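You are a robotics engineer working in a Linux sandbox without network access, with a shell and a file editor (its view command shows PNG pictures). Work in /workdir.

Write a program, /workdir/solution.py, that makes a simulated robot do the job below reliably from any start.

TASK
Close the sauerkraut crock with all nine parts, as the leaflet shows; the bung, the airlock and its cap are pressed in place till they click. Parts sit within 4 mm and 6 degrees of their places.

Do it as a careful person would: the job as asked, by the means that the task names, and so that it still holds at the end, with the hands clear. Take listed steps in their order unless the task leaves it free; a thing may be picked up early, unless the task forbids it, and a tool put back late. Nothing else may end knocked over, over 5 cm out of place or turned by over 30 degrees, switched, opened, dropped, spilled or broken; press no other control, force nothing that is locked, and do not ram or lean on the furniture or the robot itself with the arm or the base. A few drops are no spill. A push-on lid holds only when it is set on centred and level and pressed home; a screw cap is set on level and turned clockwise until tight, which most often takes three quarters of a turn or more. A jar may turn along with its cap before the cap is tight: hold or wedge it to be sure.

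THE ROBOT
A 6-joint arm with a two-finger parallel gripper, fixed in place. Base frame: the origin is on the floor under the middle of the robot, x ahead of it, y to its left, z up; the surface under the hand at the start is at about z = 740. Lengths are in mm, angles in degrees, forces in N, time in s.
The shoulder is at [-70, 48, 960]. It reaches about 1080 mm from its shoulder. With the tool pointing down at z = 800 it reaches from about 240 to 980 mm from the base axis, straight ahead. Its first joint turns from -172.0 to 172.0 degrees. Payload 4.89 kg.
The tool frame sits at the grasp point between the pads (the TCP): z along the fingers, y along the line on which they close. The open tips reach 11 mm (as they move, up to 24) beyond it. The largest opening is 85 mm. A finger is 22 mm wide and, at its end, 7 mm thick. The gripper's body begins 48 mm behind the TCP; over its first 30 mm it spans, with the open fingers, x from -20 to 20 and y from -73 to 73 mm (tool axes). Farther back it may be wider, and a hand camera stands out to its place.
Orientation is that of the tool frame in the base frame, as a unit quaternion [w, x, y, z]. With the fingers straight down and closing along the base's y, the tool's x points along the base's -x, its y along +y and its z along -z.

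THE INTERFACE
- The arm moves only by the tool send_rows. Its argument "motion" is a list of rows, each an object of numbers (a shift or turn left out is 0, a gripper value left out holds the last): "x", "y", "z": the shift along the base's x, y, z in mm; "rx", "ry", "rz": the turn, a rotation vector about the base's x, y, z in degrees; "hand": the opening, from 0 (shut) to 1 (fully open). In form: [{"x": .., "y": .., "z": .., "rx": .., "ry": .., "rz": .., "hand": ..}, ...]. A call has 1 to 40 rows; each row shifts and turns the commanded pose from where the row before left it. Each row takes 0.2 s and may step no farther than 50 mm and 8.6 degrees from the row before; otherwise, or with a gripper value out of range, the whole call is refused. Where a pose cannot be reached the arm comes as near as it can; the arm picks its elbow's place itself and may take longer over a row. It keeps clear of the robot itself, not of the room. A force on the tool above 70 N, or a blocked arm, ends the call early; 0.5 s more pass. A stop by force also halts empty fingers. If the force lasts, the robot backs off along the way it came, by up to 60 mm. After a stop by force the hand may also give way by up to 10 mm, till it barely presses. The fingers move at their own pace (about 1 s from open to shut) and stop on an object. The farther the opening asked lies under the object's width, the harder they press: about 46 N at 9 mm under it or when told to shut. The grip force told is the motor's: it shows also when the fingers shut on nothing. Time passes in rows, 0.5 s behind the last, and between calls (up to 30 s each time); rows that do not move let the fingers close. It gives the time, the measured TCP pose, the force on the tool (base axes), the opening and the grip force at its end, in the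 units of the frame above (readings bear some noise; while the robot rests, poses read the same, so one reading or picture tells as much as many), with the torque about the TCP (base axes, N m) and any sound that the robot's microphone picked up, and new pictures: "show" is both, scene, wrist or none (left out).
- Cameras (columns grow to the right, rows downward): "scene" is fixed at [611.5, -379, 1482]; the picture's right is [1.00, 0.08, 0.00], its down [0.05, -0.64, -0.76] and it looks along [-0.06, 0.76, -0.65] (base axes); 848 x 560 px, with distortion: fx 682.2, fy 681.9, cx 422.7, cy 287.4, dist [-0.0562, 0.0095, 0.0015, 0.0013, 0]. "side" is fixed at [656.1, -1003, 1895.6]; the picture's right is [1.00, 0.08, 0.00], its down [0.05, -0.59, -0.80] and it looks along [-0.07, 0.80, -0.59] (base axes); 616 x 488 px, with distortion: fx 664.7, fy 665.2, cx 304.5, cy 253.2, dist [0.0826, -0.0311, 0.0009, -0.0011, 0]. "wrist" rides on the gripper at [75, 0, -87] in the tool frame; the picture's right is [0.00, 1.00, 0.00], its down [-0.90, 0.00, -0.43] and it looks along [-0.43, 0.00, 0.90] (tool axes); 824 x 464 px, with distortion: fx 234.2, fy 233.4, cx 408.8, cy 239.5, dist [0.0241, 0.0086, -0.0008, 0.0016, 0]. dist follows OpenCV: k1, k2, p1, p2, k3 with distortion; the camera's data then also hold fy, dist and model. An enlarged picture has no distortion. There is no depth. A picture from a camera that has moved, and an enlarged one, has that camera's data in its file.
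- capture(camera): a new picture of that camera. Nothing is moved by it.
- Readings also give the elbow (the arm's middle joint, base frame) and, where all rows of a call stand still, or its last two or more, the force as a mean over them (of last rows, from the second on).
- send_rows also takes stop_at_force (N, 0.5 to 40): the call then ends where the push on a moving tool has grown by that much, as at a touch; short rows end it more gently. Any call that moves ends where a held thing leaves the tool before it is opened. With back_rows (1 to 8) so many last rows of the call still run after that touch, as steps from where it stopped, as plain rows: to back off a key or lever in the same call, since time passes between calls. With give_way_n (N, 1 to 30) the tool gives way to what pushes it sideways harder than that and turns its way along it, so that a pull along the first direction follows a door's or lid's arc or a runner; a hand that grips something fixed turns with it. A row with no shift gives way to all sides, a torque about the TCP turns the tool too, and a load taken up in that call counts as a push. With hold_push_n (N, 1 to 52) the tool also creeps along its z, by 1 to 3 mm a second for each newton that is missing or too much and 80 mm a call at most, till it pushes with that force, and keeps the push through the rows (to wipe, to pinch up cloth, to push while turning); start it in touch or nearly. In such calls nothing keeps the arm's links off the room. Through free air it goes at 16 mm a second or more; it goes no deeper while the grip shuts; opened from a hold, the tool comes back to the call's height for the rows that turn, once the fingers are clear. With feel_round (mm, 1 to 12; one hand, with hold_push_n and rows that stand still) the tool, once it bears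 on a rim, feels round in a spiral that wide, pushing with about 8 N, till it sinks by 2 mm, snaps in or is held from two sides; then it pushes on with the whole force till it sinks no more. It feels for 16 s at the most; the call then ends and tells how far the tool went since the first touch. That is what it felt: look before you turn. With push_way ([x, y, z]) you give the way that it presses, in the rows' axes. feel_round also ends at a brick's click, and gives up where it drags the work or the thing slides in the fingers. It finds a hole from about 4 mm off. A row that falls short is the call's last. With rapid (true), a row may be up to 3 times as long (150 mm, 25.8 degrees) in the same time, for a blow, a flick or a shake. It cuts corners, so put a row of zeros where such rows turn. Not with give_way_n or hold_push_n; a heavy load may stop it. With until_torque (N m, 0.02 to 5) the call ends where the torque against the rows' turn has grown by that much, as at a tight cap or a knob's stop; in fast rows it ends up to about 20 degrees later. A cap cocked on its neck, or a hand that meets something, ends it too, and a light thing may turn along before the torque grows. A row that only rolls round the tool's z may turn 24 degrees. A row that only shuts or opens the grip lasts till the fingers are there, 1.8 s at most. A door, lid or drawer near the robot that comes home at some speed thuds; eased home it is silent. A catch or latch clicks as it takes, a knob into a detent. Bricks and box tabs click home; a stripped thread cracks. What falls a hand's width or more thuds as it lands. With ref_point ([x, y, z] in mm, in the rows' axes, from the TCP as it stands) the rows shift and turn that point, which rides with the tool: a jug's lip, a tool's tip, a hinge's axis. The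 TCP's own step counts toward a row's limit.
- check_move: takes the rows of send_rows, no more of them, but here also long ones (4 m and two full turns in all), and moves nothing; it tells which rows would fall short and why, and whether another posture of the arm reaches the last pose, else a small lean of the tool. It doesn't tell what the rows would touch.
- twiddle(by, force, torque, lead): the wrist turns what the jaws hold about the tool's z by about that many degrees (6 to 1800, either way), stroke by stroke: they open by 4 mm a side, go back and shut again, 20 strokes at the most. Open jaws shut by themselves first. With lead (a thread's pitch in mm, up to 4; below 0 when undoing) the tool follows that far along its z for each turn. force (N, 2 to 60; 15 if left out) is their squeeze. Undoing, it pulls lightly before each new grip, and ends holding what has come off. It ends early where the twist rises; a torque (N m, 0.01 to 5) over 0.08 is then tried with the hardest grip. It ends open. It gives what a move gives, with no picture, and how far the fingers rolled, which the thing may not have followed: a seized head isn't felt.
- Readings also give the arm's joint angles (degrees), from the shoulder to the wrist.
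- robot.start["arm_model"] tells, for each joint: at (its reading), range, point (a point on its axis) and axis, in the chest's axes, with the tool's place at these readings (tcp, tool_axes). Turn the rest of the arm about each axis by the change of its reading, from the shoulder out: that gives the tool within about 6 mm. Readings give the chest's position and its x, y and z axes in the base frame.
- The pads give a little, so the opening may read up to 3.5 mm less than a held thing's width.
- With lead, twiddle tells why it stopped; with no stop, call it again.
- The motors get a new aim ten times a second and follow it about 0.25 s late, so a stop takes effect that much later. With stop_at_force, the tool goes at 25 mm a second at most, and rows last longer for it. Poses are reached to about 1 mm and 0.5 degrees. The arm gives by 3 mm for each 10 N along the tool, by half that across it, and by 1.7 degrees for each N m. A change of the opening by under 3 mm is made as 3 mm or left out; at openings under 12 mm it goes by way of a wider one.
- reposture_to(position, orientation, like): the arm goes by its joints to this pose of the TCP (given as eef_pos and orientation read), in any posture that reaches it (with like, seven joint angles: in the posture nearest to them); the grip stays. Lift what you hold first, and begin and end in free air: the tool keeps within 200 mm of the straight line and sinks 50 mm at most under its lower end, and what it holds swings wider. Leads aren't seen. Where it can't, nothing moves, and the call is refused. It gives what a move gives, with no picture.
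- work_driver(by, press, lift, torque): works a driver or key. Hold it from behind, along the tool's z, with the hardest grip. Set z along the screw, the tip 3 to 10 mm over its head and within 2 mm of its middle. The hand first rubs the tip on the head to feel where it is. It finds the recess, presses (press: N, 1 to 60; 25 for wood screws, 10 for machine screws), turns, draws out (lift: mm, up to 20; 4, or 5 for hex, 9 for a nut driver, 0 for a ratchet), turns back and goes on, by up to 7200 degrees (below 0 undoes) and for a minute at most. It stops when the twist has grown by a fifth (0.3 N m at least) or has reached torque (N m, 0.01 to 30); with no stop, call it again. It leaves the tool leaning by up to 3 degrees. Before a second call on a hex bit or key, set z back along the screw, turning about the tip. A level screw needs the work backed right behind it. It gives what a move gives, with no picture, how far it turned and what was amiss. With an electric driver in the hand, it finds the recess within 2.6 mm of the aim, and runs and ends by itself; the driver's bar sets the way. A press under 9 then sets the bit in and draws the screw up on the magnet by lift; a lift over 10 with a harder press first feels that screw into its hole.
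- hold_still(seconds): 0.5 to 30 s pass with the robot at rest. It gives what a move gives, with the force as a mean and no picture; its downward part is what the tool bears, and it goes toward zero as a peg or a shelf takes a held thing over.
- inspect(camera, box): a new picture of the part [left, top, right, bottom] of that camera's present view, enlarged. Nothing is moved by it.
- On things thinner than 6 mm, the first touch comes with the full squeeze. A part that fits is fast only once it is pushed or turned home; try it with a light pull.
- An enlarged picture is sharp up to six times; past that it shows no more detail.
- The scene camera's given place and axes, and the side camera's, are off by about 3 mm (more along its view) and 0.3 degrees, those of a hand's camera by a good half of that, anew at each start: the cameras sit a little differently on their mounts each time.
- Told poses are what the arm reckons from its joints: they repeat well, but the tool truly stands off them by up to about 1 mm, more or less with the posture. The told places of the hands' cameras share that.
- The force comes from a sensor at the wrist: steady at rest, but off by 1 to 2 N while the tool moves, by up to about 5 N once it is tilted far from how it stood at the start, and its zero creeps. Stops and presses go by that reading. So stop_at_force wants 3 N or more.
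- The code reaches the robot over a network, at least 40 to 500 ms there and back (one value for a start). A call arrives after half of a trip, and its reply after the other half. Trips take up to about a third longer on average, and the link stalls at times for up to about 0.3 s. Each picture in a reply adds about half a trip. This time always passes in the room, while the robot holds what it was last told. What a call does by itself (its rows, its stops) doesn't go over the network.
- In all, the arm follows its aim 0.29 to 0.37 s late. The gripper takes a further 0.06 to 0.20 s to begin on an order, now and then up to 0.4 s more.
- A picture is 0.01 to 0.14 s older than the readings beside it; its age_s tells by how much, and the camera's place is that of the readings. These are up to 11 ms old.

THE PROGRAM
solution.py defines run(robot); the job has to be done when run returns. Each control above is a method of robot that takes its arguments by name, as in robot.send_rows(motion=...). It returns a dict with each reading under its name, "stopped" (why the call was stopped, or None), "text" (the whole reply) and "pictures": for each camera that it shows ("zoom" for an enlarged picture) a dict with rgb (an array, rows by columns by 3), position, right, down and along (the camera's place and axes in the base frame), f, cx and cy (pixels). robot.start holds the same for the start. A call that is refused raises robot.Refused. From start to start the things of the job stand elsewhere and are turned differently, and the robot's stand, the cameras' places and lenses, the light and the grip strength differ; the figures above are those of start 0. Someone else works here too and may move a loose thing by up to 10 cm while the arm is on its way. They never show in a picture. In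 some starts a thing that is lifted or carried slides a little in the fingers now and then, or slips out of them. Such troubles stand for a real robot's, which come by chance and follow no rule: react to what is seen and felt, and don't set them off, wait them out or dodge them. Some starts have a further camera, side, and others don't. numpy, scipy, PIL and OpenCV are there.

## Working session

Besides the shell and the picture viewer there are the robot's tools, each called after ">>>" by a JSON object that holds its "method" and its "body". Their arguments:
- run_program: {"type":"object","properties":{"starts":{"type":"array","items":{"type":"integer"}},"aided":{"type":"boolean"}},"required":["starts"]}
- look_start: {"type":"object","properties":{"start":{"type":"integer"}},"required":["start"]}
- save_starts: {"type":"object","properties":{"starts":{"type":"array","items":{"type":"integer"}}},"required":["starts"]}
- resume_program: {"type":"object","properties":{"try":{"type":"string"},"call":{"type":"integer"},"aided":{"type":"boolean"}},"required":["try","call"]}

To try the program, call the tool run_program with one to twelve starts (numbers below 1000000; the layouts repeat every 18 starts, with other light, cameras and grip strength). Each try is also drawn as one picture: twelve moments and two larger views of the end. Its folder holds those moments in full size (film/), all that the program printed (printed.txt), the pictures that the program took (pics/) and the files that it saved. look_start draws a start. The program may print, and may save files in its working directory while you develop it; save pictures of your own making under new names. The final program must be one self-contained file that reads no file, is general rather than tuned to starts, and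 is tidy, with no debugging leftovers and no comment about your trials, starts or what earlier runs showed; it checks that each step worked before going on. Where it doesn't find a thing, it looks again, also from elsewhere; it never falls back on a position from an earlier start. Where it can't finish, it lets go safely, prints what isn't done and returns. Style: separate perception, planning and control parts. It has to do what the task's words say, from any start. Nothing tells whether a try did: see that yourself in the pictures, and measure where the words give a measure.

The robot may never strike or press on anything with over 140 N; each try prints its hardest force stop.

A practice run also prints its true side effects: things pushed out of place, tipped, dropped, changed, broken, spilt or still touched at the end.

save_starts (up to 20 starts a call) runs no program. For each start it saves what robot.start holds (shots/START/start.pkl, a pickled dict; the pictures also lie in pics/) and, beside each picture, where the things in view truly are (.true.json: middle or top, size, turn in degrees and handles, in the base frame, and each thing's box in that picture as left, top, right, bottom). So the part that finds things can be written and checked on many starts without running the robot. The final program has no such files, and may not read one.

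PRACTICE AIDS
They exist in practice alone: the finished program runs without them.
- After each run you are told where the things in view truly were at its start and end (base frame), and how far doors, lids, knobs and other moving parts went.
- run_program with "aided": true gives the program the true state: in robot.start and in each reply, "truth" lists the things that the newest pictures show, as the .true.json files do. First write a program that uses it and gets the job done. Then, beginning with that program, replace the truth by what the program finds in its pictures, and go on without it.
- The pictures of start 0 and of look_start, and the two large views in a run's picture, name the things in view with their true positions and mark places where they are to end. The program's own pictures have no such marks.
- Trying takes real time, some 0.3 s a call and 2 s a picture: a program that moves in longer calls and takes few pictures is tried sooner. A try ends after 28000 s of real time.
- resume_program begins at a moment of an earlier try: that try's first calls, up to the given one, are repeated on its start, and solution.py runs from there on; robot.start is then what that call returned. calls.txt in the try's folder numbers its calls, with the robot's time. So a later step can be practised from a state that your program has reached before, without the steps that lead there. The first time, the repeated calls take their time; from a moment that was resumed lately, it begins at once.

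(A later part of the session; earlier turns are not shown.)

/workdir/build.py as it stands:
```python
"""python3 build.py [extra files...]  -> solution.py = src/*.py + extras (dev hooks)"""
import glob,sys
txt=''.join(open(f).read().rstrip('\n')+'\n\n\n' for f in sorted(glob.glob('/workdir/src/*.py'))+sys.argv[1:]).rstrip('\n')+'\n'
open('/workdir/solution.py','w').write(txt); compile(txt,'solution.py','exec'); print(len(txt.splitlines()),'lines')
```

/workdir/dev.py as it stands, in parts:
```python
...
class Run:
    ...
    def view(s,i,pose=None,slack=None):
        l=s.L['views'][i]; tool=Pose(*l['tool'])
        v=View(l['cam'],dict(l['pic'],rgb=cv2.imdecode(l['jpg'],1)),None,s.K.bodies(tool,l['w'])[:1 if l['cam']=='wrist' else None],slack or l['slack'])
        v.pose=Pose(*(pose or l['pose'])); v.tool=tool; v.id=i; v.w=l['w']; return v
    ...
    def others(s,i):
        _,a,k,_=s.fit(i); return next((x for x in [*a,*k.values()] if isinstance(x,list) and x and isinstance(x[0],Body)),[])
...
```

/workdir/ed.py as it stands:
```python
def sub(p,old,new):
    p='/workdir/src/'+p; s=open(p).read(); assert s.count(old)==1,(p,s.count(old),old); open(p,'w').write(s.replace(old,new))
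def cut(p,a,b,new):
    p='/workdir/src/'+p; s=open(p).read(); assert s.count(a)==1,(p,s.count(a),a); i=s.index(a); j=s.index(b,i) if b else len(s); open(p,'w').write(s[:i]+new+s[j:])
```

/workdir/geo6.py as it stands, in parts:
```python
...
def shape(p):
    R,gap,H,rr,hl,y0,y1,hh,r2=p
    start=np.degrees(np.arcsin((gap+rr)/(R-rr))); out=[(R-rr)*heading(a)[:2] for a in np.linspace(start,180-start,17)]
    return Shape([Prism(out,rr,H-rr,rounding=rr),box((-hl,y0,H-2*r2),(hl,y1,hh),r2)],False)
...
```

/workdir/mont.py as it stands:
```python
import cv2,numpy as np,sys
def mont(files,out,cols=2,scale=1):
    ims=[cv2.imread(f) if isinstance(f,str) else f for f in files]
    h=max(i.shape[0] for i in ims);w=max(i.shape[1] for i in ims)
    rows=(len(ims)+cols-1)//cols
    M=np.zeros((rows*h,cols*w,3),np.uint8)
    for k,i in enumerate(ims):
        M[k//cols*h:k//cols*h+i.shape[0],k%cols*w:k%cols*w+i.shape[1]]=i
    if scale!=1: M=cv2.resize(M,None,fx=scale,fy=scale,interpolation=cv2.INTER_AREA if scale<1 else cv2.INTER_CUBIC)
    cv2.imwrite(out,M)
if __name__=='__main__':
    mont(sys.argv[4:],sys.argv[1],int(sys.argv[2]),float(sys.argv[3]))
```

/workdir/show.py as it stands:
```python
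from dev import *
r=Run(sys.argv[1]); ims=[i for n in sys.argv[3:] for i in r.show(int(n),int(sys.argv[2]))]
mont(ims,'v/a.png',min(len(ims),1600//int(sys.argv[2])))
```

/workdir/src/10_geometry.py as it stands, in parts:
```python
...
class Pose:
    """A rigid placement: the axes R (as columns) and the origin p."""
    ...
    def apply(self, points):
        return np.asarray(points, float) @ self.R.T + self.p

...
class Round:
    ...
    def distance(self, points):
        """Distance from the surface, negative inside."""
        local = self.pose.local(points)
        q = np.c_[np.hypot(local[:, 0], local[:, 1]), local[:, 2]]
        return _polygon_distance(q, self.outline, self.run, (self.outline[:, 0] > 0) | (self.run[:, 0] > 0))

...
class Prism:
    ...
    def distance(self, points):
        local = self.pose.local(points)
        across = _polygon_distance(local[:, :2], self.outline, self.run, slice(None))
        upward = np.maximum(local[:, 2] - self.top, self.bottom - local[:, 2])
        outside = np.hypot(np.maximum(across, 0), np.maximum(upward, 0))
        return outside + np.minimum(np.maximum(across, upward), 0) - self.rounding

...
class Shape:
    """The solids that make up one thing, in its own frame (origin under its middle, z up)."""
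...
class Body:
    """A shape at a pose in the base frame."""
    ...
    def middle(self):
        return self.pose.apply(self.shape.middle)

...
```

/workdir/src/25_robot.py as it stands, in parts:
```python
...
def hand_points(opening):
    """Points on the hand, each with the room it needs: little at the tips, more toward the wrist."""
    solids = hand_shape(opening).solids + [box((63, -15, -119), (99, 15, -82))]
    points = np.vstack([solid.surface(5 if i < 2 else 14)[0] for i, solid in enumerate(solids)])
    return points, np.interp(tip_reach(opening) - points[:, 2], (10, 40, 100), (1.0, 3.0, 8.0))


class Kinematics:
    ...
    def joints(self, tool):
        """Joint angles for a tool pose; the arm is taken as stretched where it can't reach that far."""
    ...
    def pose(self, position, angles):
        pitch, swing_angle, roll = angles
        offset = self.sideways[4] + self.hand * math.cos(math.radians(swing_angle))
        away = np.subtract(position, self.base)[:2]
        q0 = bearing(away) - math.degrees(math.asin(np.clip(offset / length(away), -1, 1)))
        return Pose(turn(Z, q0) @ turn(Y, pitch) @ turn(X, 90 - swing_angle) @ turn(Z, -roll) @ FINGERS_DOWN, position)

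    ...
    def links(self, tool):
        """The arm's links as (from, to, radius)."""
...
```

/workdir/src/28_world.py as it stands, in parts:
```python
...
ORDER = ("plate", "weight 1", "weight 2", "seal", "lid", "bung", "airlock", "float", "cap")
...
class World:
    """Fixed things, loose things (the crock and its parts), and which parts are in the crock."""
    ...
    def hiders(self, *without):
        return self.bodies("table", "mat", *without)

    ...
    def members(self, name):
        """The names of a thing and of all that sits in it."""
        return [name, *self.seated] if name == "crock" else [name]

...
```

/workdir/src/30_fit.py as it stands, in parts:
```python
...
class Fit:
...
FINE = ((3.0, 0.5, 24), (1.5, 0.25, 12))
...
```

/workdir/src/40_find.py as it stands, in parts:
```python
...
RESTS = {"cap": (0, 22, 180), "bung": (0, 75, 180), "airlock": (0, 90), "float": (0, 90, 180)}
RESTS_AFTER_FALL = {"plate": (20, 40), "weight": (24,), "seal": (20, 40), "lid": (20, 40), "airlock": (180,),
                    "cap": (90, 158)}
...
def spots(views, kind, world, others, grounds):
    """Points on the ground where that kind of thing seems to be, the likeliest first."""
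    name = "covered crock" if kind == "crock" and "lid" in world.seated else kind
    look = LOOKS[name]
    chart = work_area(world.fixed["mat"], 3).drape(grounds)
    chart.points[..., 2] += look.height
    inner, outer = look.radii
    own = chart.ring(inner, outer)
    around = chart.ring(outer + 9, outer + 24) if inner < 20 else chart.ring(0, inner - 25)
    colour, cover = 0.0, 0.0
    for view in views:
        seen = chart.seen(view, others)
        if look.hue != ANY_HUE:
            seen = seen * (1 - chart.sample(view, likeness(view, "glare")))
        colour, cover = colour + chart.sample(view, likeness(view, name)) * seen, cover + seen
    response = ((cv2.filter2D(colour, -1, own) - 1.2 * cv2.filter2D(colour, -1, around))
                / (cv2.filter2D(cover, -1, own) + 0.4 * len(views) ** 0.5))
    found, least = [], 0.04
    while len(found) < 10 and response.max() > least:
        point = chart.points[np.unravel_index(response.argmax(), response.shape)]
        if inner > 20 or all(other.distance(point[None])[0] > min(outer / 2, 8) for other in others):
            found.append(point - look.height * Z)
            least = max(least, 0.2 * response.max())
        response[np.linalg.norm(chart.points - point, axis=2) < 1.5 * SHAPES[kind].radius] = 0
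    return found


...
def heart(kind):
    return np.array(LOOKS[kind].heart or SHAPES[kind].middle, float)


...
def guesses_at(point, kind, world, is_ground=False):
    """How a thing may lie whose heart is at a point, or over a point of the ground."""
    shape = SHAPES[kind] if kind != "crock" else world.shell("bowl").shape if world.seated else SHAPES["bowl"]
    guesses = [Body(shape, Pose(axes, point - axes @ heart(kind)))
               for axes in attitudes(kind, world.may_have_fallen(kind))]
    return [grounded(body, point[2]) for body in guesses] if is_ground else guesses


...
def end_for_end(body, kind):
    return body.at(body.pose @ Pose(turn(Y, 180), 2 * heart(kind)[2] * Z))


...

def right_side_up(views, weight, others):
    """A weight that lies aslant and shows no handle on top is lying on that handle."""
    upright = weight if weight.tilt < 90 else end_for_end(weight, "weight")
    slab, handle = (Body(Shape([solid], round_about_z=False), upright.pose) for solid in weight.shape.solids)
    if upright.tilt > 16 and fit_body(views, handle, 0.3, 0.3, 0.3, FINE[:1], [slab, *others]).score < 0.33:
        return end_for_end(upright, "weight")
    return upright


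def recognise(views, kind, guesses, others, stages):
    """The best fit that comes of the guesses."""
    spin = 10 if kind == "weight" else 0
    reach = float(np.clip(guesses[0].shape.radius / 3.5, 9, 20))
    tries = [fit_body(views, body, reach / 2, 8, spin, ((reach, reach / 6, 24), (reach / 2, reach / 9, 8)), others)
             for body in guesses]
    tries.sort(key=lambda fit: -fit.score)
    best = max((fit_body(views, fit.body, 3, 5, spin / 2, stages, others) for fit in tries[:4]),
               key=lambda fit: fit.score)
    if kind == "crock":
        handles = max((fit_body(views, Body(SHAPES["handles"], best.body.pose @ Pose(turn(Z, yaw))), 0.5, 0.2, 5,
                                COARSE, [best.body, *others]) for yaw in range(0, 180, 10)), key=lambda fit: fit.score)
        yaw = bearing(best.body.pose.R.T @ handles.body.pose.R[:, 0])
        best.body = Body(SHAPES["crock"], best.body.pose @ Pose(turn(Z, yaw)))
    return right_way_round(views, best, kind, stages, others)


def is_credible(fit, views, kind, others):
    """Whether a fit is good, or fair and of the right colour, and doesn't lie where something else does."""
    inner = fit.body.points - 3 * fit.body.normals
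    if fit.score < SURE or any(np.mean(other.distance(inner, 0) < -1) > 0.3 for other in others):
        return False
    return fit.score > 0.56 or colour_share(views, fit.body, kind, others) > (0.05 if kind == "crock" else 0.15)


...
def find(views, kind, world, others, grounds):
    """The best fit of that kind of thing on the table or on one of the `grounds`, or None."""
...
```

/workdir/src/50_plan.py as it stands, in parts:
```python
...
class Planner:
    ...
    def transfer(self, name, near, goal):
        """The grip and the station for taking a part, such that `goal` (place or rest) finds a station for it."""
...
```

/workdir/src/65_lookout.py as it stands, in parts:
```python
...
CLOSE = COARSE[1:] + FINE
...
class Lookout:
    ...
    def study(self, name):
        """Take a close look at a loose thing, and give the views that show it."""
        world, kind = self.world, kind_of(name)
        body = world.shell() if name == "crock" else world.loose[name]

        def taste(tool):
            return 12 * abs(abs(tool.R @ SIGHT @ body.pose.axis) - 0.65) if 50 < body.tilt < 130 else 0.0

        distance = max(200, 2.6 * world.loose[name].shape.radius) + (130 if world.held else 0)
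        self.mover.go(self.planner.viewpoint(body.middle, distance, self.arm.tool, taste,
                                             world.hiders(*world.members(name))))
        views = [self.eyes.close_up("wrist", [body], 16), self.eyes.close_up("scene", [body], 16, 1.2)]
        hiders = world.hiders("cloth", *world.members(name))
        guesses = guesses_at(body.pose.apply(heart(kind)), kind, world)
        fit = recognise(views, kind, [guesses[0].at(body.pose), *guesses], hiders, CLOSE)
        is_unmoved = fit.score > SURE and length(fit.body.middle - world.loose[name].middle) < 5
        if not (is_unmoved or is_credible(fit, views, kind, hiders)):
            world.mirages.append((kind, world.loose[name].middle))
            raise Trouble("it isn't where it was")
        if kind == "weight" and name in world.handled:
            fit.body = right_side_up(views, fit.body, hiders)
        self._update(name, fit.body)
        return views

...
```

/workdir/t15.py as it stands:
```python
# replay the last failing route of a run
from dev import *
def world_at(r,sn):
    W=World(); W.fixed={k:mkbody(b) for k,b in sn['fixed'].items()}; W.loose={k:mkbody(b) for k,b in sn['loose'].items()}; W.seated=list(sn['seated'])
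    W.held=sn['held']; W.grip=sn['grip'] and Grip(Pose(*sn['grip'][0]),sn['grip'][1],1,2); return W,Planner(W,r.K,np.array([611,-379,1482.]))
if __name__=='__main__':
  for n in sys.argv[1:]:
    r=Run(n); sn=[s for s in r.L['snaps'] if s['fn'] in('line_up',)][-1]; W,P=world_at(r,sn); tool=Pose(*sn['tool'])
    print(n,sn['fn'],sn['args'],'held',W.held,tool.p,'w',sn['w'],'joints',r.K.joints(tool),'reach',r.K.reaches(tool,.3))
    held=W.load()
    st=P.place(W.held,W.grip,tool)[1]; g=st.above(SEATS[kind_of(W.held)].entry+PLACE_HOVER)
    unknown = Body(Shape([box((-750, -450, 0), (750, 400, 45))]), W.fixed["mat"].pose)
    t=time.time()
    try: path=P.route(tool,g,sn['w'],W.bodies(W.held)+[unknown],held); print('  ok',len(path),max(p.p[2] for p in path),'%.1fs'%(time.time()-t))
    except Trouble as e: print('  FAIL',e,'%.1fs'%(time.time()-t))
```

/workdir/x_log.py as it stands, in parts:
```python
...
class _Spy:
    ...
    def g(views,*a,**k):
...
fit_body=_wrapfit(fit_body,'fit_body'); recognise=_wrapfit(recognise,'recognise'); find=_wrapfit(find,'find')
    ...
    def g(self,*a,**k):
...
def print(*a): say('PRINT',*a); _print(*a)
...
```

```bash
cd /workdir && export OMP_NUM_THREADS=1 && grep -E "out of reach" runs/024_start44/log.txt | grep "#" | cut -c1-420; grep -E "^   #" runs/024_start44/log.txt | tail -3 | cut -c1-300; sed -n 30,85p src/25_robot.py; python3 show.py 024_start42 400 46 47
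```

```text
   #324 t557.5 rows 18 [ 28.9   1.1 202.9]   -> [ 147.5  321.7 1058.9] F [ 0.6 -1.3 -0.5] w 85.30 0.10  {'out of reach, approached as far as the arm can': "row 11 (row 11: the arm would meet the robot's body; short by 7.0 mm and 5.0 degrees)"}
   #329 t566.7 rows 23 [ 36.4  -1.4 203.1]   -> [ 159.1  315.9 1058.8] F [ 0.7 -1.5 -0.4] w 85.30 0.10  {'out of reach, approached as far as the arm can': "row 13 (row 13: the arm would meet the robot's body; short by 4.0 mm and 5.0 degrees)"}
   #334 t575.3 rows 17 [ 21.5   3.6 202.8]   -> [ 152.3  316.3 1058.8] F [ 1.  -1.4 -0.7] w 85.30 0.00  {'out of reach, approached as far as the arm can': "row 10 (row 10: the arm would meet the robot's body; short by 4.0 mm and 4.0 degrees)"}
   #339 t583.9 rows 17 [ 14.    1.5 202.7]   -> [ 149.6  315.  1058.9] F [ 0.9 -1.9 -0.4] w 85.30 0.10  {'out of reach, approached as far as the arm can': "row 10 (row 10: the arm would meet the robot's body; short by 4.0 mm and 4.0 degrees)"}
   #344 t592.6 rows 18 [  7.9  -1.7 203. ]   -> [ 146.3  315.  1059.5] F [ 0.1 -2.1 -0.5] w 85.30 0.20  {'out of reach, approached as far as the arm can': "row 11 (row 11: the arm would meet the robot's body; short by 3.0 mm and 5.0 degrees)"}
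   #346 t594.9 rows 29 [ 466.1 -231.2   15.2]   -> [ 146.2  315.  1059.6] F [ 0.9 -2.1 -0.8] w 85.30 0.00  {'out of reach, approached as far as the arm can': "row 2 (row 2: the arm would meet the robot's body; short by 22.0 mm and 2.0 degrees)"}
   #344 t592.6 rows 18 [  7.9  -1.7 203. ]   -> [ 146.3  315.  1059.5] F [ 0.1 -2.1 -0.5] w 85.30 0.20  {'out of reach, approached as far as the arm can': "row 11 (row 11: the arm would meet the robot's body; short by 3.0 mm and 5.0 degrees)"}
   #345 t593.7 rows 2 [0. 0. 0.] hand 85.0  -> [ 146.2  315.  1059.5] F [ 0.6 -2.  -0.7] w 85.30 0.10  
   #346 t594.9 rows 29 [ 466.1 -231.2   15.2]   -> [ 146.2  315.  1059.6] F [ 0.9 -2.1 -0.8] w 85.30 0.00  {'out of reach, approached as far as the arm can': "row 2 (row 2: the arm would meet the robot's body; short by 22.0 mm and 2.0 degrees)"}
        outline = cv2.convexHull(np.float32(knuckle * (side, 1)))[:, 0]
        solids.append(Prism(outline, -18, 18, Pose(np.column_stack([Y, Z, X]))))
    solids += [box((-15, -42, -100), (15, 42, -48)), rod((0, 0, -100), (0, 0, -200), 39),
               box((-55, -25, -122), (-30, 25, -83)), box((36, -6, -127), (70, 6, -103))]
    return Shape(solids, round_about_z=False)


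@functools.lru_cache(maxsize=None)
def hand_points(opening):
    """Points on the hand, each with the room it needs: little at the tips, more toward the wrist."""
    solids = hand_shape(opening).solids + [box((63, -15, -119), (99, 15, -82))]
    points = np.vstack([solid.surface(5 if i < 2 else 14)[0] for i, solid in enumerate(solids)])
    return points, np.interp(tip_reach(opening) - points[:, 2], (10, 40, 100), (1.0, 3.0, 8.0))


class Kinematics:
    """The arm in its working posture: elbow up, wrist out. Joints are numbered from 0, at the base."""

    def __init__(self, start):
        model = start["arm_model"]
        moving = [i for i, axis in enumerate(model["axis"]) if length(axis) > 0.5]
        points = np.array(model["point"])[moving] + start["chest position"]
        axes = np.array(model["axis"])[moving]
        self.limits = np.array(model["range"])[moving]
        self.base = points[0]
        self.sideways = (points - self.base) @ axes[1]
        self.upper, self.fore = (length(np.cross(points[i + 1] - points[i], axes[1])) for i in (1, 2))
        self.wrist = -(points[5] - points[4]) @ axes[4]
        self.hand = (np.add(model["tcp"], start["chest position"]) - points[4]) @ axes[5]
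        self.barred = []    # joint angles that the robot wouldn't go to

    def joints(self, tool):
        """Joint angles for a tool pose; the arm is taken as stretched where it can't reach that far."""
        x, z = tool.R[:, 0], tool.R[:, 2]
        centre = tool.p - self.hand * z - self.base
        q0 = math.atan2(centre[1], centre[0]) - math.asin(min(1, self.sideways[4] / math.hypot(*centre[:2])))
        out, side = np.array([math.cos(q0), math.sin(q0), 0]), np.array([-math.sin(q0), math.cos(q0), 0])
        q4 = math.acos(min(1, max(-1, z @ side)))
        pitch = math.atan2(-z @ out, -z[2])
        link = math.cos(pitch) * out - math.sin(pitch) * Z
        radial, height = (centre - self.wrist * link) @ out, centre[2] - self.wrist * link[2]
        bend = (radial ** 2 + height ** 2 - self.upper ** 2 - self.fore ** 2) / (2 * self.upper * self.fore)
        q2 = math.acos(min(1, max(-1, bend)))
        q1 = math.atan2(radial, height) - math.atan2(self.fore * math.sin(q2), self.upper + self.fore * math.cos(q2))
        q5 = math.atan2(tool.R[:, 1] @ link, -x @ link)
        return np.degrees([q0, q1, q2, q1 + q2 - pitch, q4, q5])

    def reaches(self, tool, spare=1.0):
        """Whether the pose lies clear of the joints' ends, the stretched arm, the wrist's dead points and the forearm."""
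        q = self.joints(tool)
        return (np.all((q > self.limits[:, 0] + 6 * spare) & (q < self.limits[:, 1] - 6 * spare))
                and 12 + 10 * spare < q[2] < 140 and abs(q[4] - 90) < 68 - 6 * spare
                and (q[4] < 105 or self._room_at_forearm(tool) > 12 + 10 * spare)
                and (spare < 1 or all(np.abs(q - barred).max() > 12 for barred in self.barred)))

    def _room_at_forearm(self, tool):
```

View /workdir/v/a.png

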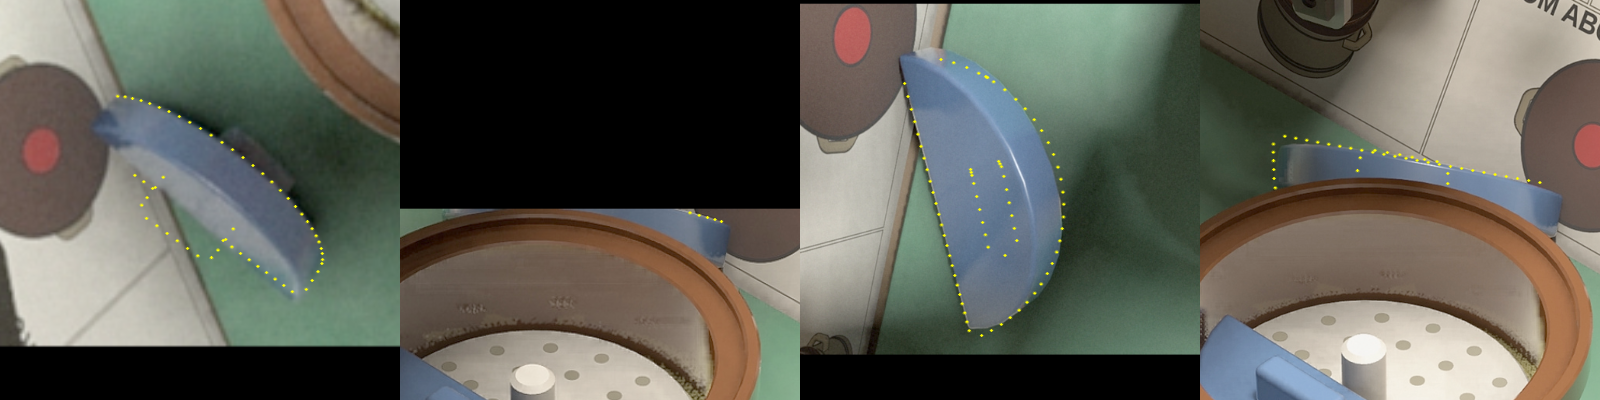

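```bash
cd /workdir && export OMP_NUM_THREADS=1 && cat > t18.py <<'E'
from dev import *
def rooms(K,tool):
    P=tool.apply(hand_points(85.0)[0]); out=[]
    for a,b,rad in K.links(tool)[:3]:
        s=b-a; n=np.clip((P-a)@s/(s@s),0,1)[:,None]*s; out.append(np.linalg.norm(P-a-n,axis=1).min()-rad)
    out.append(np.linalg.norm((P-K.base)[:,:2],axis=1).min())
    return np.array(out)
r=Run('024_start44')
for s in r.L['snaps'][-14:]:
    t=Pose(*s['tool']); print(s['fn'],s['call'],t.p,r.K.joints(t),rooms(r.K,t))
best=[]
for d in glob.glob('runs/02[24]*')+glob.glob('runs/01[78]*'):
    q=Run(d)
    for s in q.L['snaps']:
        t=Pose(*s['tool']); best.append((*rooms(q.K,t)[[0,3]],q.K.joints(t)[2],d[5:]))
best.sort(); print([b for b in best if b[3]!='024_start44'][:6])
ims=[]
for n in ('024_start36','024_start50'):
    q=Run(n); sn=[s for s in q.L['snaps'] if s['fn']=='search'][-1]
    i=next(i for i,l in enumerate(q.L['views']) if l['call']>sn['call']); print(n,i)
    ims+=[q.view(j).rgb[:,:,::-1] for j in (i,i+1)]
mont([cv2.resize(im,(640,int(640*im.shape[0]/im.shape[1]))) for im in ims],'v/a.png',2)
E
python3 t18.py
```

```text
search 328 [150.4 321.8 855.7] [ 67.75   5.64 130.91 117.23 113.31 146.72] [237.62 401.22  75.41 297.47]
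recover 329 [ 159.1  315.9 1058.8] [ 59.   -15.78 114.52  87.01 103.43 155.06] [242.73 379.66  82.06 295.42]
fetch 330 [ 159.1  315.9 1058.8] [ 59.   -15.78 114.52  87.01 103.43 155.06] [242.73 379.66  82.06 295.42]
study 330 [ 159.1  315.9 1058.8] [ 59.   -15.78 114.52  87.01 103.43 155.06] [242.73 379.66  82.06 295.42]
search 333 [151.  320.6 856. ] [ 67.68   5.51 131.05 117.23 113.47 146.59] [236.6  401.19  75.16 296.31]
recover 334 [ 152.3  316.3 1058.8] [ 60.64 -15.71 114.54  86.76 104.18 143.76] [236.79 379.75  81.46 292.66]
fetch 335 [ 152.3  316.4 1058.9] [ 60.71 -15.66 114.49  86.72 104.27 143.85] [237.04 379.66  81.4  292.85]
study 335 [ 152.3  316.4 1058.9] [ 60.71 -15.66 114.49  86.72 104.27 143.85] [237.04 379.66  81.4  292.85]
search 338 [151.2 321.7 856.1] [ 67.56   5.78 130.6  116.65 113.23 146.68] [237.67 401.2   75.56 297.55]
recover 339 [ 149.6  315.  1058.9] [ 61.25 -15.72 114.55  86.38 104.6  138.68] [233.01 380.05  81.8  291.49]
fetch 340 [ 149.5  315.2 1059. ] [ 61.28 -15.7  114.51  86.37 104.59 138.71] [233.2  380.02  81.8  291.67]
study 340 [ 149.5  315.2 1059. ] [ 61.28 -15.7  114.51  86.37 104.59 138.71] [233.2  380.02  81.8  291.67]
search 343 [150.4 322.1 855.8] [ 67.79   5.82 130.67 116.85 113.33 146.9 ] [238.12 401.19  75.34 297.79]
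retire 344 [ 146.3  315.  1059.5] [ 62.13 -15.63 114.43  86.06 105.08 134.49] [230.93 380.62  81.07 286.3 ]
[(np.float64(183.55061738046533), np.float64(371.9224631050198), np.float64(129.42581209704687), '017_start48'), (np.float64(189.1444062634497), np.float64(374.02538486872453), np.float64(129.8991184659478), '017_start48'), (np.float64(195.93249777777683), np.float64(369.6828937465939), np.float64(130.9217137111357), '017_start48'), (np.float64(195.93249777777683), np.float64(369.6828937465939), np.float64(130.9217137111357), '017_start48'), (np.float64(195.93249777777683), np.float64(369.6828937465939), np.float64(130.9217137111357), '017_start48'), (np.float64(195.93249777777683), np.float64(369.6828937465939), np.float64(130.9217137111357), '017_start48')]
024_start36 299
024_start50 257
```

View /workdir/v/a.png

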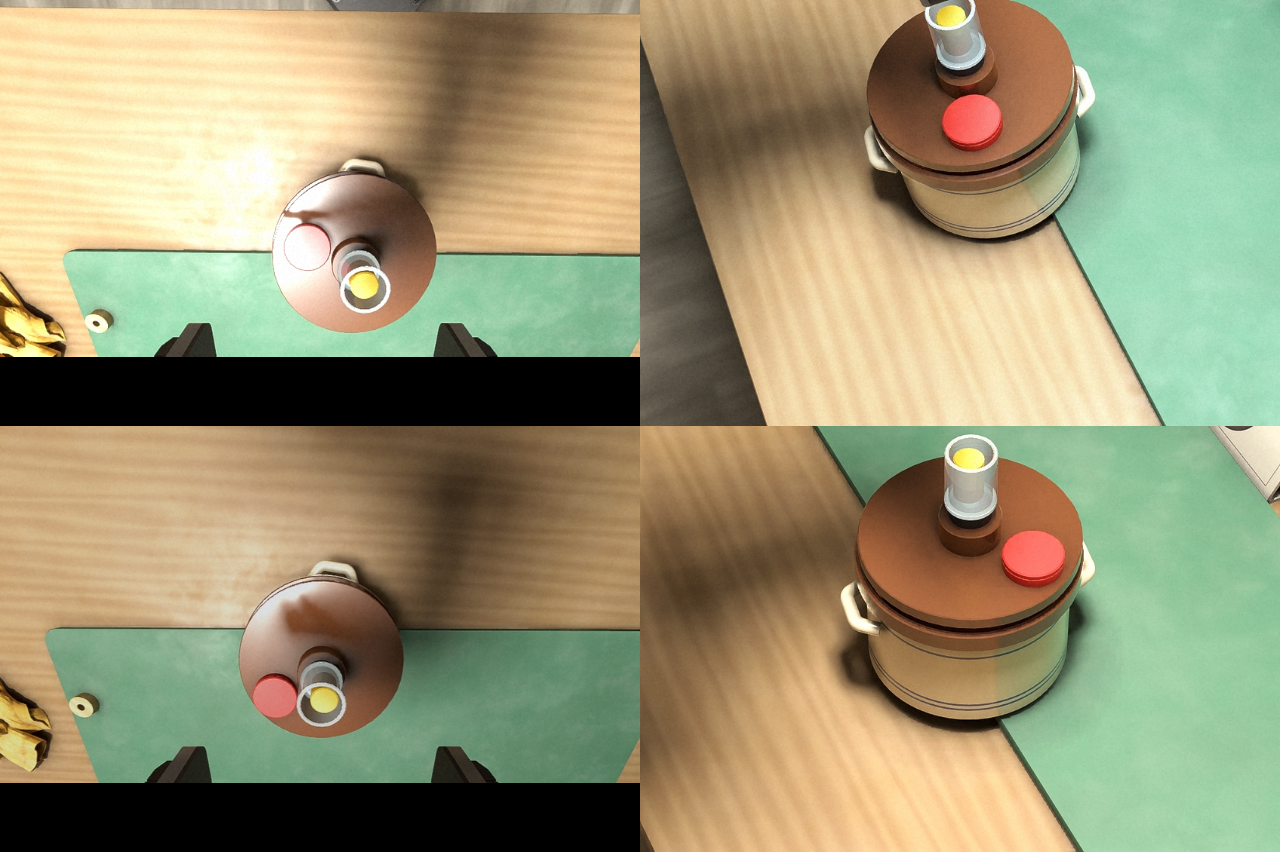

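```bash
cd /workdir && export OMP_NUM_THREADS=1 && python3 - <<'E'
from ed import *
sub('40_find.py','''        if inner > 20 or all(other.distance(point[None])[0] > min(outer / 2, 8) for other in others):
''','''        if inner > 20 or all(other.distance(point[None])[0] > min(outer / 2, 8) or other in grounds
                             for other in others):
''')
sub('40_find.py','"weight": (24,)','"weight": (24, 45)')
s=open('src/40_find.py').read(); a=s.index('def right_side_up'); b=s.index('def recognise'); s=s[:a]+s[b:]
s=s.replace('def is_credible(','''def right_side_up(views, fit, guesses, others, stages):
    """The fit of a weight, or one upside down if it lies aslant or fits badly, and shows no handle on top."""
    slab, handle = (Body(Shape([solid], round_about_z=False), fit.body.pose) for solid in fit.body.shape.solids)
    if fit.body.tilt > 90 or (fit.body.tilt < 16 and fit.score > 0.55) or (
            fit_body(views, handle, 0.3, 0.3, 0.3, FINE[:1], [slab, *others]).score > 0.33):
        return fit
    inverted = recognise(views, "weight", [end_for_end(guess, "weight") for guess in guesses], others, stages)
    return inverted if inverted.score > 0.9 * fit.score else fit


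def is_credible(''')
open('src/40_find.py','w').write(s)
sub('65_lookout.py','''        if kind == "weight" and name in world.handled:
            fit.body = right_side_up(views, fit.body, hiders)
''','')
sub('65_lookout.py','''        is_unmoved = fit.score''','''        if kind == "weight" and name in world.handled:
            fit = right_side_up(views, fit, guesses, hiders, CLOSE)
        is_unmoved = fit.score''')
sub('25_robot.py','''        """Whether the pose lies clear of the joints' ends, the stretched arm, the wrist's dead points and the forearm."""''','''        """Whether the pose lies clear of the joints' ends, the arm's dead points, and the robot's own body."""''')
sub('25_robot.py','''                and 12 + 10 * spare < q[2] < 140 and''','''                and q[1] > -13 + 6 * spare and 12 + 10 * spare < q[2] < 140 and''')
E
cat > t17.py <<'E'
from dev import *
from t15 import world_at
W=World(); W.handled={'weight 1'}
for d in ['runs/021_start36','runs/021_start42']+sorted(glob.glob('runs/024*')):
    r=Run(d); out=[]
    for i,f in enumerate(r.fits):
        if f['out'][0]!='weight' or f['fn']!='recognise' or f['score']<0.3: continue
        V,a,kw,b=r.fit(i); o=r.others(i); c=right_side_up(V,Fit(b,f['score']),guesses_at(b.pose.apply(heart('weight')),'weight',W),o,CLOSE)
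        out.append('%d: %.2f t%.0f'%(i,f['score'],b.tilt)+(' -> %.2f t%.0f %s'%(c.score,c.body.tilt,c.body.middle.round()) if c.body is not b else ''))
    print(d[5:],' | '.join(out))
for n in ('024_start36','024_start50'):
    r=Run(n); sn=[s for s in r.L['snaps'] if s['fn']=='search'][-1]; W,P=world_at(r,sn); W.handled=set(ORDER)
    i=next(i for i,l in enumerate(r.L['views']) if l['call']>sn['call']); V=[r.view(j) for j in (i,i+1)]
    for v in V: v.gains=sn['gains'][v.camera]
    f=find(V,'cap',W,W.hiders('cap'),[W.fixed['mat']]+[W.loose[o] for o in W.members('crock')]); print(n,f and (f.score,f.body.middle,f.body.tilt))
    if f:
        W.loose['cap']=f.body; g,s=P.transfer('cap',Pose(*sn['tool']),P.place); print(g and g.pose.p, s and s.tool.p)
q=[]
for d in glob.glob('runs/022*')+glob.glob('runs/01[78]*'):
    r=Run(d); q+=[r.K.joints(Pose(*s['tool']))[1] for s in r.L['snaps']]
print(np.sort(q)[:10])
E
python3 t17.py
```

```text
021_start36 40: 0.66 t0 | 43: 0.68 t22 -> 0.78 t158 [426. 463. 760.] | 45: 0.64 t22 -> 0.74 t158 [426. 462. 761.] | 47: 0.64 t22 -> 0.74 t158 [425. 462. 761.] | 49: 0.64 t22 -> 0.75 t158 [425. 462. 761.] | 51: 0.64 t22 -> 0.74 t158 [426. 462. 761.] | 53: 0.64 t22 -> 0.75 t158 [426. 462. 761.] | 55: 0.65 t22 -> 0.75 t158 [425. 462. 761.]
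021_start42 34: 0.78 t7 | 37: 0.78 t10 | 39: 0.36 t13 | 41: 0.72 t0 | 48: 0.71 t2 | 51: 0.68 t4
024_start36 34: 0.62 t1 | 37: 0.66 t1 | 44: 0.62 t0 | 47: 0.74 t17 | 55: 0.77 t7
024_start42 34: 0.76 t8 | 37: 0.75 t1 | 44: 0.66 t1 | 47: 0.41 t3 -> 0.80 t136 [576. 614. 770.] | 49: 0.38 t25 | 51: 0.49 t27 | 54: 0.49 t5 -> 0.76 t136 [576. 614. 770.] | 56: 0.47 t1 -> 0.73 t136 [576. 615. 770.] | 58: 0.41 t5 -> 0.69 t136 [576. 614. 769.] | 60: 0.47 t2 -> 0.75 t136 [576. 614. 771.]
024_start44 41: 0.55 t4 | 44: 0.73 t1 | 47: 0.59 t1 | 56: 0.72 t0 | 59: 0.78 t15 | 66: 0.82 t8
024_start47 37: 0.72 t11 | 40: 0.83 t0 | 55: 0.74 t2 | 58: 0.79 t1 | 65: 0.84 t0
024_start50 34: 0.65 t1 | 37: 0.87 t1 | 44: 0.63 t1 | 47: 0.61 t1 | 54: 0.73 t1
024_start52 34: 0.72 t0 | 37: 0.75 t1 | 51: 0.71 t11 | 54: 0.77 t10 | 61: 0.81 t0
024_start36 (0.8478854238950422, array([534.44, 307.49, 873.08]), 6.420109844597058)
[-0.    0.   24.89] [533.04 305.92 891.85]
024_start50 (0.8050605668872197, array([649.62, 388.73, 877.88]), 0.2517026750357333)
[-0.    0.   24.89] [649.54 388.72 896.77]
[-12.29 -12.29 -10.95 -10.95 -10.95 -10.95 -10.95  -9.11  -9.11  -9.11]
```

```bash
cd /workdir && export OMP_NUM_THREADS=1 && python3 - <<'E'
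from dev import *
S={}
for d in sorted(glob.glob('runs/022*')+glob.glob('runs/01[578]*')):
    if not glob.glob(d+'/log.pkl'): continue
    r=Run(d); q=[(round(r.K.joints(Pose(*s['tool']))[1],1),s['fn'],s['call']) for s in r.L['snaps']]; v=[round(r.K.joints(Pose(*l['tool']))[1],1) for l in r.L['views']]
    print(d[5:],'start',q[0][0],'min',min(q),'views',min(v), end=' ;\n' if min(v)<-5 or q[0][0]<0 else '\r')
E
```

```text
015_start18 start -1.1 min (np.float64(-1.1), 'overviews', 1) views -1.1 ;
015_start19 start 5.7 min (np.float64(5.7), 'overviews', 1) views 5.7015_start20 start 8.8 min (np.float64(8.8), 'overviews', 1) views 4.6015_start21 start -9.2 min (np.float64(-9.2), 'overviews', 1) views -9.2 ;
015_start23 start 11.9 min (np.float64(11.9), 'overviews', 1) views 11.9015_start24 start 17.3 min (np.float64(9.0), 'take', 209) views 9.0015_start25 start 1.5 min (np.float64(-1.8), 'recover', 245) views -1.8015_start26 start -3.6 min (np.float64(-3.6), 'overviews', 1) views -3.6 ;
017_start45 start 12.2 min (np.float64(12.2), 'overviews', 1) views 12.2017_start46 start 6.2 min (np.float64(6.2), 'overviews', 1) views 6.2017_start47 start 7.8 min (np.float64(3.3), 'fetch', 76) views 3.3017_start48 start 2.5 min (np.float64(2.5), 'overviews', 1) views 2.5017_start49 start 4.4 min (np.float64(4.4), 'overviews', 1) views 4.4017_start50 start 5.2 min (np.float64(5.2), 'overviews', 1) views 5.2017_start51 start 8.5 min (np.float64(8.5), 'overviews', 1) views 8.5017_start53 start 7.8 min (np.float64(7.8), 'overviews', 1) views 7.8018_start36 start 6.2 min (np.float64(5.5), 'press_home', 272) views 5.5018_start37 start 3.9 min (np.float64(3.9), 'overviews', 1) views 3.9018_start38 start 10.9 min (np.float64(10.4), 'take', 295) views 5.4018_start39 start -12.3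 min (np.float64(-12.3), 'overviews', 1) views -12.3 ;
018_start40 start -0.9 min (np.float64(-10.9), 'fetch', 315) views -10.9 ;
018_start41 start 4.4 min (np.float64(4.4), 'overviews', 1) views 4.4018_start43 start 7.3 min (np.float64(-3.7), 'fetch', 279) views -3.7018_start44 start 7.5 min (np.float64(2.2), 'fetch', 202) views 2.2022_start54 start -4.0 min (np.float64(-4.0), 'overviews', 1) views -4.0 ;
022_start55 start -0.4 min (np.float64(-0.4), 'overviews', 1) views -0.4 ;
022_start56 start -4.4 min (np.float64(-4.4), 'overviews', 1) views -4.4 ;
022_start57 start -3.5 min (np.float64(-3.5), 'overviews', 1) views -3.5 ;
022_start58 start 3.0 min (np.float64(-4.8), 'fetch', 120) views -4.8022_start59 start -0.6 min (np.float64(-0.6), 'overviews', 1) views -0.6 ;
022_start60 start 1.6 min (np.float64(1.6), 'overviews', 1) views 1.6022_start70 start 19.4 min (np.float64(10.6), 'confirm', 55) views 5.7
```

```bash
cd /workdir && python3 - <<'E'
from ed import *
sub('25_robot.py','''                and q[1] > -13 + 6 * spare and 12 + 10 * spare''','''                and 12 + 10 * spare''')
sub('25_robot.py','''(spare < 1 or all(np.abs(q - barred).max() > 12 for barred in self.barred)))''','''(spare < 1 or (q[1] > -7 and all(np.abs(q - barred).max() > 12 for barred in self.barred))))''')
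E
python3 build.py x_log.py
```

```text
2344 lines
```

>>> {"method": "run_program", "body": {"starts": [61,62,63,64,65,66,67,68]}}

```text
start 61: the program ran to its end; ended at 615 s after 342 calls; force stops 1, the hardest at 70 N; side effects: none; picture: runs/025_start61/film.png
truly, at the start (base frame, mm): sauerkraut crock middle [446.0, 391.0, 803.0], turned 131.0 degrees; press plate middle [539.0, 567.0, 770.0], turned 69.0 degrees; half-moon weight middle [346.0, 581.0, 769.0], turned 46.0 degrees; half-moon weight middle [331.0, 861.0, 769.0], turned -45.0 degrees; crock seal middle [237.0, 746.0, 757.0], turned -45.0 degrees; crock lid middle [802.0, 421.0, 770.0], turned -70.0 degrees; airlock float middle [605.0, 200.0, 757.0], turned -175.0 degrees; rubber bung middle [631.0, 261.0, 764.0], turned 116.0 degrees; airlock middle [657.0, 355.0, 770.0], turned 150.0 degrees; airlock cap middle [492.0, 221.0, 746.0], turned -55.0 degrees
truly, at the end (base frame, mm): sauerkraut crock middle [445.0, 390.0, 803.0], turned 131.0 degrees; press plate middle [441.0, 386.0, 823.0], turned 98.0 degrees; half-moon weight middle [415.0, 362.0, 823.0], turned 131.0 degrees; half-moon weight middle [466.0, 408.0, 834.0], turned -49.0 degrees; crock seal middle [439.0, 383.0, 856.0], turned -162.0 degrees; crock lid middle [437.0, 381.0, 873.0], turned -74.0 degrees; airlock float middle [429.0, 373.0, 926.0], turned -172.0 degrees; rubber bung middle [435.0, 379.0, 891.0], turned 128.0 degrees; airlock middle [432.0, 376.0, 917.0], turned -14.0 degrees; airlock cap middle [428.0, 372.0, 948.0], turned -24.0 degrees
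The crock is closed.

start 62: the program ran to its end; ended at 554 s after 329 calls; force stops 0; side effects: none; picture: runs/025_start62/film.png
truly, at the start (base frame, mm): sauerkraut crock middle [505.0, 315.0, 802.0], turned 35.0 degrees; press plate middle [515.0, 628.0, 770.0], turned -45.0 degrees; half-moon weight middle [357.0, 419.0, 762.0], turned 28.0 degrees; half-moon weight middle [437.0, 755.0, 769.0], turned -45.0 degrees; crock seal middle [343.0, 640.0, 757.0], turned -45.0 degrees; crock lid middle [846.0, 357.0, 770.0], turned -16.0 degrees; airlock float middle [898.0, 101.0, 757.0], turned -44.0 degrees; rubber bung middle [681.0, 223.0, 764.0], turned -18.0 degrees; airlock middle [867.0, 58.0, 758.0], turned -33.0 degrees; airlock cap middle [643.0, 78.0, 746.0], turned -170.0 degrees; green work board middle [615.0, 431.0, 754.0], turned -45.0 degrees
truly, at the end (base frame, mm): sauerkraut crock middle [504.0, 315.0, 802.0], turned 35.0 degrees; press plate middle [501.0, 312.0, 822.0], turned -43.0 degrees; half-moon weight middle [520.0, 281.0, 826.0], turned -145.0 degrees; half-moon weight middle [479.0, 340.0, 828.0], turned 35.0 degrees; crock seal middle [500.0, 310.0, 855.0], turned -51.0 degrees; crock lid middle [498.0, 308.0, 871.0], turned -70.0 degrees; airlock float middle [491.0, 302.0, 925.0], turned -43.0 degrees; rubber bung middle [496.0, 306.0, 890.0], turned -26.0 degrees; airlock middle [494.0, 303.0, 916.0], turned 62.0 degrees; airlock cap middle [490.0, 300.0, 947.0], turned -130.0 degrees; green work board middle [615.0, 432.0, 754.0], turned -45.0 degrees
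The crock is closed.

start 63: the program ran to its end; ended at 806 s after 385 calls; force stops 1, the hardest at 70 N; side effects: none; picture: runs/025_start63/film.png
truly, at the start (base frame, mm): sauerkraut crock middle [638.0, 424.0, 804.0], turned -139.0 degrees; press plate middle [550.0, 734.0, 770.0], turned -45.0 degrees; half-moon weight middle [441.0, 541.0, 768.0], turned -125.0 degrees; half-moon weight middle [472.0, 861.0, 769.0], turned -45.0 degrees; crock seal middle [378.0, 746.0, 757.0], turned -45.0 degrees; crock lid middle [814.0, 539.0, 770.0], turned -44.0 degrees; airlock float middle [832.0, 133.0, 757.0], turned 147.0 degrees; rubber bung middle [706.0, 237.0, 752.0], turned 97.0 degrees; airlock middle [867.0, 183.0, 770.0], turned -118.0 degrees; airlock cap middle [780.0, 195.0, 754.0], turned 162.0 degrees
truly, at the end (base frame, mm): sauerkraut crock middle [639.0, 424.0, 804.0], turned -139.0 degrees; press plate middle [639.0, 424.0, 825.0], turned -44.0 degrees; half-moon weight middle [662.0, 397.0, 830.0], turned -139.0 degrees; half-moon weight middle [616.0, 450.0, 830.0], turned 40.0 degrees; crock seal middle [639.0, 424.0, 857.0], turned -132.0 degrees; crock lid middle [639.0, 424.0, 874.0], turned 48.0 degrees; airlock float middle [639.0, 424.0, 929.0], turned 178.0 degrees; rubber bung middle [639.0, 424.0, 893.0], turned 149.0 degrees; airlock middle [639.0, 424.0, 919.0], turned -43.0 degrees; airlock cap middle [639.0, 424.0, 951.0], turned -69.0 degrees
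plate: it has been moved
plate: it isn't where it was; looking again
lid: stopped in row 4: the held thing left the tool; the commanded pose is now the measured one
cap: stopped in row 8: the held thing left the tool; the commanded pose is now the measured one
The crock is closed.

start 64: the program ran to its end; ended at 684 s after 343 calls; force stops 0; side effects: none; picture: runs/025_start64/film.png
truly, at the start (base frame, mm): sauerkraut crock middle [573.0, 499.0, 804.0], turned 65.0 degrees; press plate middle [515.0, 769.0, 770.0], turned -45.0 degrees; half-moon weight middle [419.0, 653.0, 769.0], turned -45.0 degrees; half-moon weight middle [437.0, 897.0, 769.0], turned -45.0 degrees; crock seal middle [343.0, 781.0, 757.0], turned -45.0 degrees; crock lid middle [896.0, 516.0, 768.0], turned -82.0 degrees; airlock float middle [728.0, 222.0, 757.0], turned -114.0 degrees; rubber bung middle [819.0, 242.0, 764.0], turned -145.0 degrees; airlock middle [640.0, 316.0, 758.0], turned -147.0 degrees; airlock cap middle [785.0, 300.0, 758.0], turned 61.0 degrees
truly, at the end (base frame, mm): sauerkraut crock middle [573.0, 499.0, 804.0], turned 65.0 degrees; press plate middle [573.0, 500.0, 825.0], turned -56.0 degrees; half-moon weight middle [605.0, 485.0, 830.0], turned -115.0 degrees; half-moon weight middle [541.0, 514.0, 830.0], turned 65.0 degrees; crock seal middle [574.0, 499.0, 857.0], turned -36.0 degrees; crock lid middle [574.0, 499.0, 874.0], turned 135.0 degrees; airlock float middle [574.0, 500.0, 929.0], turned -64.0 degrees; rubber bung middle [574.0, 499.0, 893.0], turned -126.0 degrees; airlock middle [574.0, 499.0, 919.0], turned 105.0 degrees; airlock cap middle [574.0, 499.0, 951.0], turned 101.0 degrees
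The crock is closed.

start 65: the program ran to its end; ended at 630 s after 326 calls; force stops 0; side effects: none; picture: runs/025_start65/film.png
truly, at the start (base frame, mm): sauerkraut crock middle [410.0, 387.0, 804.0], turned -52.0 degrees; press plate middle [373.0, 699.0, 770.0], turned -45.0 degrees; half-moon weight middle [235.0, 511.0, 765.0], turned 76.0 degrees; half-moon weight middle [296.0, 826.0, 769.0], turned -45.0 degrees; crock seal middle [155.0, 665.0, 757.0], turned -33.0 degrees; crock lid middle [729.0, 475.0, 768.0], turned 110.0 degrees; airlock float middle [502.0, 214.0, 757.0], turned -174.0 degrees; rubber bung middle [588.0, 332.0, 764.0], turned -83.0 degrees; airlock middle [707.0, 231.0, 772.0], turned 131.0 degrees; airlock cap middle [680.0, 127.0, 758.0], turned 128.0 degrees
truly, at the end (base frame, mm): sauerkraut crock middle [410.0, 388.0, 804.0], turned -52.0 degrees; press plate middle [410.0, 388.0, 825.0], turned -82.0 degrees; half-moon weight middle [383.0, 365.0, 830.0], turned 128.0 degrees; half-moon weight middle [438.0, 409.0, 830.0], turned -52.0 degrees; crock seal middle [410.0, 387.0, 857.0], turned -92.0 degrees; crock lid middle [412.0, 388.0, 874.0], turned 111.0 degrees; airlock float middle [412.0, 388.0, 929.0], turned -102.0 degrees; rubber bung middle [412.0, 388.0, 893.0], turned -68.0 degrees; airlock middle [412.0, 388.0, 919.0], turned 75.0 degrees; airlock cap middle [412.0, 388.0, 951.0], turned 150.0 degrees
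The crock is closed.

start 66: the program ran to its end; ended at 692 s after 363 calls; force stops 0; side effects: none; picture: runs/025_start66/film.png
truly, at the start (base frame, mm): sauerkraut crock middle [585.0, 293.0, 801.0], turned 116.0 degrees; press plate middle [550.0, 663.0, 770.0], turned -45.0 degrees; half-moon weight middle [463.0, 425.0, 765.0], turned -153.0 degrees; half-moon weight middle [472.0, 791.0, 769.0], turned -45.0 degrees; crock seal middle [301.0, 613.0, 757.0], turned 142.0 degrees; crock lid middle [853.0, 393.0, 770.0], turned -133.0 degrees; airlock float middle [903.0, 95.0, 750.0], turned -134.0 degrees; rubber bung middle [742.0, 122.0, 752.0], turned -132.0 degrees; airlock middle [868.0, 196.0, 770.0], turned -34.0 degrees; airlock cap middle [812.0, 94.0, 754.0], turned -78.0 degrees
truly, at the end (base frame, mm): sauerkraut crock middle [585.0, 292.0, 801.0], turned 116.0 degrees; press plate middle [582.0, 289.0, 821.0], turned -47.0 degrees; half-moon weight middle [548.0, 274.0, 822.0], turned 115.0 degrees; half-moon weight middle [613.0, 303.0, 830.0], turned -64.0 degrees; crock seal middle [580.0, 287.0, 854.0], turned 84.0 degrees; crock lid middle [578.0, 286.0, 870.0], turned -164.0 degrees; airlock float middle [574.0, 278.0, 924.0], turned -168.0 degrees; rubber bung middle [577.0, 284.0, 889.0], turned -113.0 degrees; airlock middle [574.0, 282.0, 915.0], turned 16.0 degrees; airlock cap middle [571.0, 279.0, 947.0], turned 57.0 degrees
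float: it isn't in its seat
The crock is closed.

start 67: the program ran to its end; ended at 611 s after 366 calls; force stops 0; side effects: none; picture: runs/025_start67/film.png
truly, at the start (base frame, mm): sauerkraut crock middle [523.0, 453.0, 804.0], turned -45.0 degrees; press plate middle [444.0, 628.0, 770.0], turned -45.0 degrees; half-moon weight middle [439.0, 271.0, 757.0], turned 23.0 degrees; half-moon weight middle [366.0, 755.0, 769.0], turned -45.0 degrees; crock seal middle [272.0, 640.0, 757.0], turned -45.0 degrees; crock lid middle [826.0, 367.0, 768.0], turned 81.0 degrees; airlock float middle [680.0, 204.0, 769.0], turned 131.0 degrees; rubber bung middle [763.0, 76.0, 764.0], turned -137.0 degrees; airlock middle [647.0, 65.0, 758.0], turned 107.0 degrees; airlock cap middle [573.0, 196.0, 756.0], turned 101.0 degrees; checked towel middle [144.0, 810.0, 764.0], its own corners [[11.0, 798.0, 745.0], [122.0, 796.0, 741.0], [222.0, 899.0, 741.0], [245.0, 757.0, 742.0]], 16% lying open
truly, at the end (base frame, mm): sauerkraut crock middle [523.0, 453.0, 804.0], turned -45.0 degrees; press plate middle [523.0, 453.0, 825.0], turned -79.0 degrees; half-moon weight middle [548.0, 479.0, 830.0], turned -44.0 degrees; half-moon weight middle [499.0, 427.0, 830.0], turned 135.0 degrees; crock seal middle [524.0, 453.0, 857.0], turned -71.0 degrees; crock lid middle [524.0, 453.0, 874.0], turned 143.0 degrees; airlock float middle [524.0, 452.0, 929.0], turned -157.0 degrees; rubber bung middle [524.0, 453.0, 893.0], turned -57.0 degrees; airlock middle [524.0, 453.0, 919.0], turned 90.0 degrees; airlock cap middle [524.0, 453.0, 951.0], turned 147.0 degrees; checked towel middle [144.0, 810.0, 764.0], its own corners [[11.0, 798.0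, 745.0], [122.0, 796.0, 741.0], [222.0, 899.0, 741.0], [245.0, 757.0, 742.0]], 16% lying open
weight 2: the fingers didn't close on it as they should
weight 2: it isn't where it was; looking again
The crock is closed.

start 68: the program ran to its end; ended at 622 s after 341 calls; force stops 0; side effects: none; picture: runs/025_start68/film.png
truly, at the start (base frame, mm): sauerkraut crock middle [599.0, 402.0, 804.0], turned -144.0 degrees; press plate middle [550.0, 734.0, 770.0], turned -45.0 degrees; half-moon weight middle [480.0, 582.0, 769.0], turned -176.0 degrees; half-moon weight middle [472.0, 861.0, 769.0], turned -45.0 degrees; crock seal middle [378.0, 746.0, 757.0], turned -45.0 degrees; crock lid middle [907.0, 477.0, 770.0], turned -105.0 degrees; airlock float middle [936.0, 201.0, 757.0], turned -152.0 degrees; rubber bung middle [801.0, 274.0, 764.0], turned 104.0 degrees; airlock middle [763.0, 157.0, 758.0], turned -92.0 degrees; airlock cap middle [833.0, 335.0, 758.0], turned 106.0 degrees
truly, at the end (base frame, mm): sauerkraut crock middle [599.0, 402.0, 804.0], turned -144.0 degrees; press plate middle [599.0, 403.0, 825.0], turned -43.0 degrees; half-moon weight middle [620.0, 373.0, 830.0], turned -145.0 degrees; half-moon weight middle [579.0, 431.0, 830.0], turned 35.0 degrees; crock seal middle [599.0, 402.0, 857.0], turned -142.0 degrees; crock lid middle [599.0, 402.0, 874.0], turned -32.0 degrees; airlock float middle [600.0, 402.0, 929.0], turned -161.0 degrees; rubber bung middle [599.0, 402.0, 893.0], turned 139.0 degrees; airlock middle [599.0, 402.0, 919.0], turned -16.0 degrees; airlock cap middle [599.0, 402.0, 951.0], turned 91.0 degrees
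The crock is closed.
```

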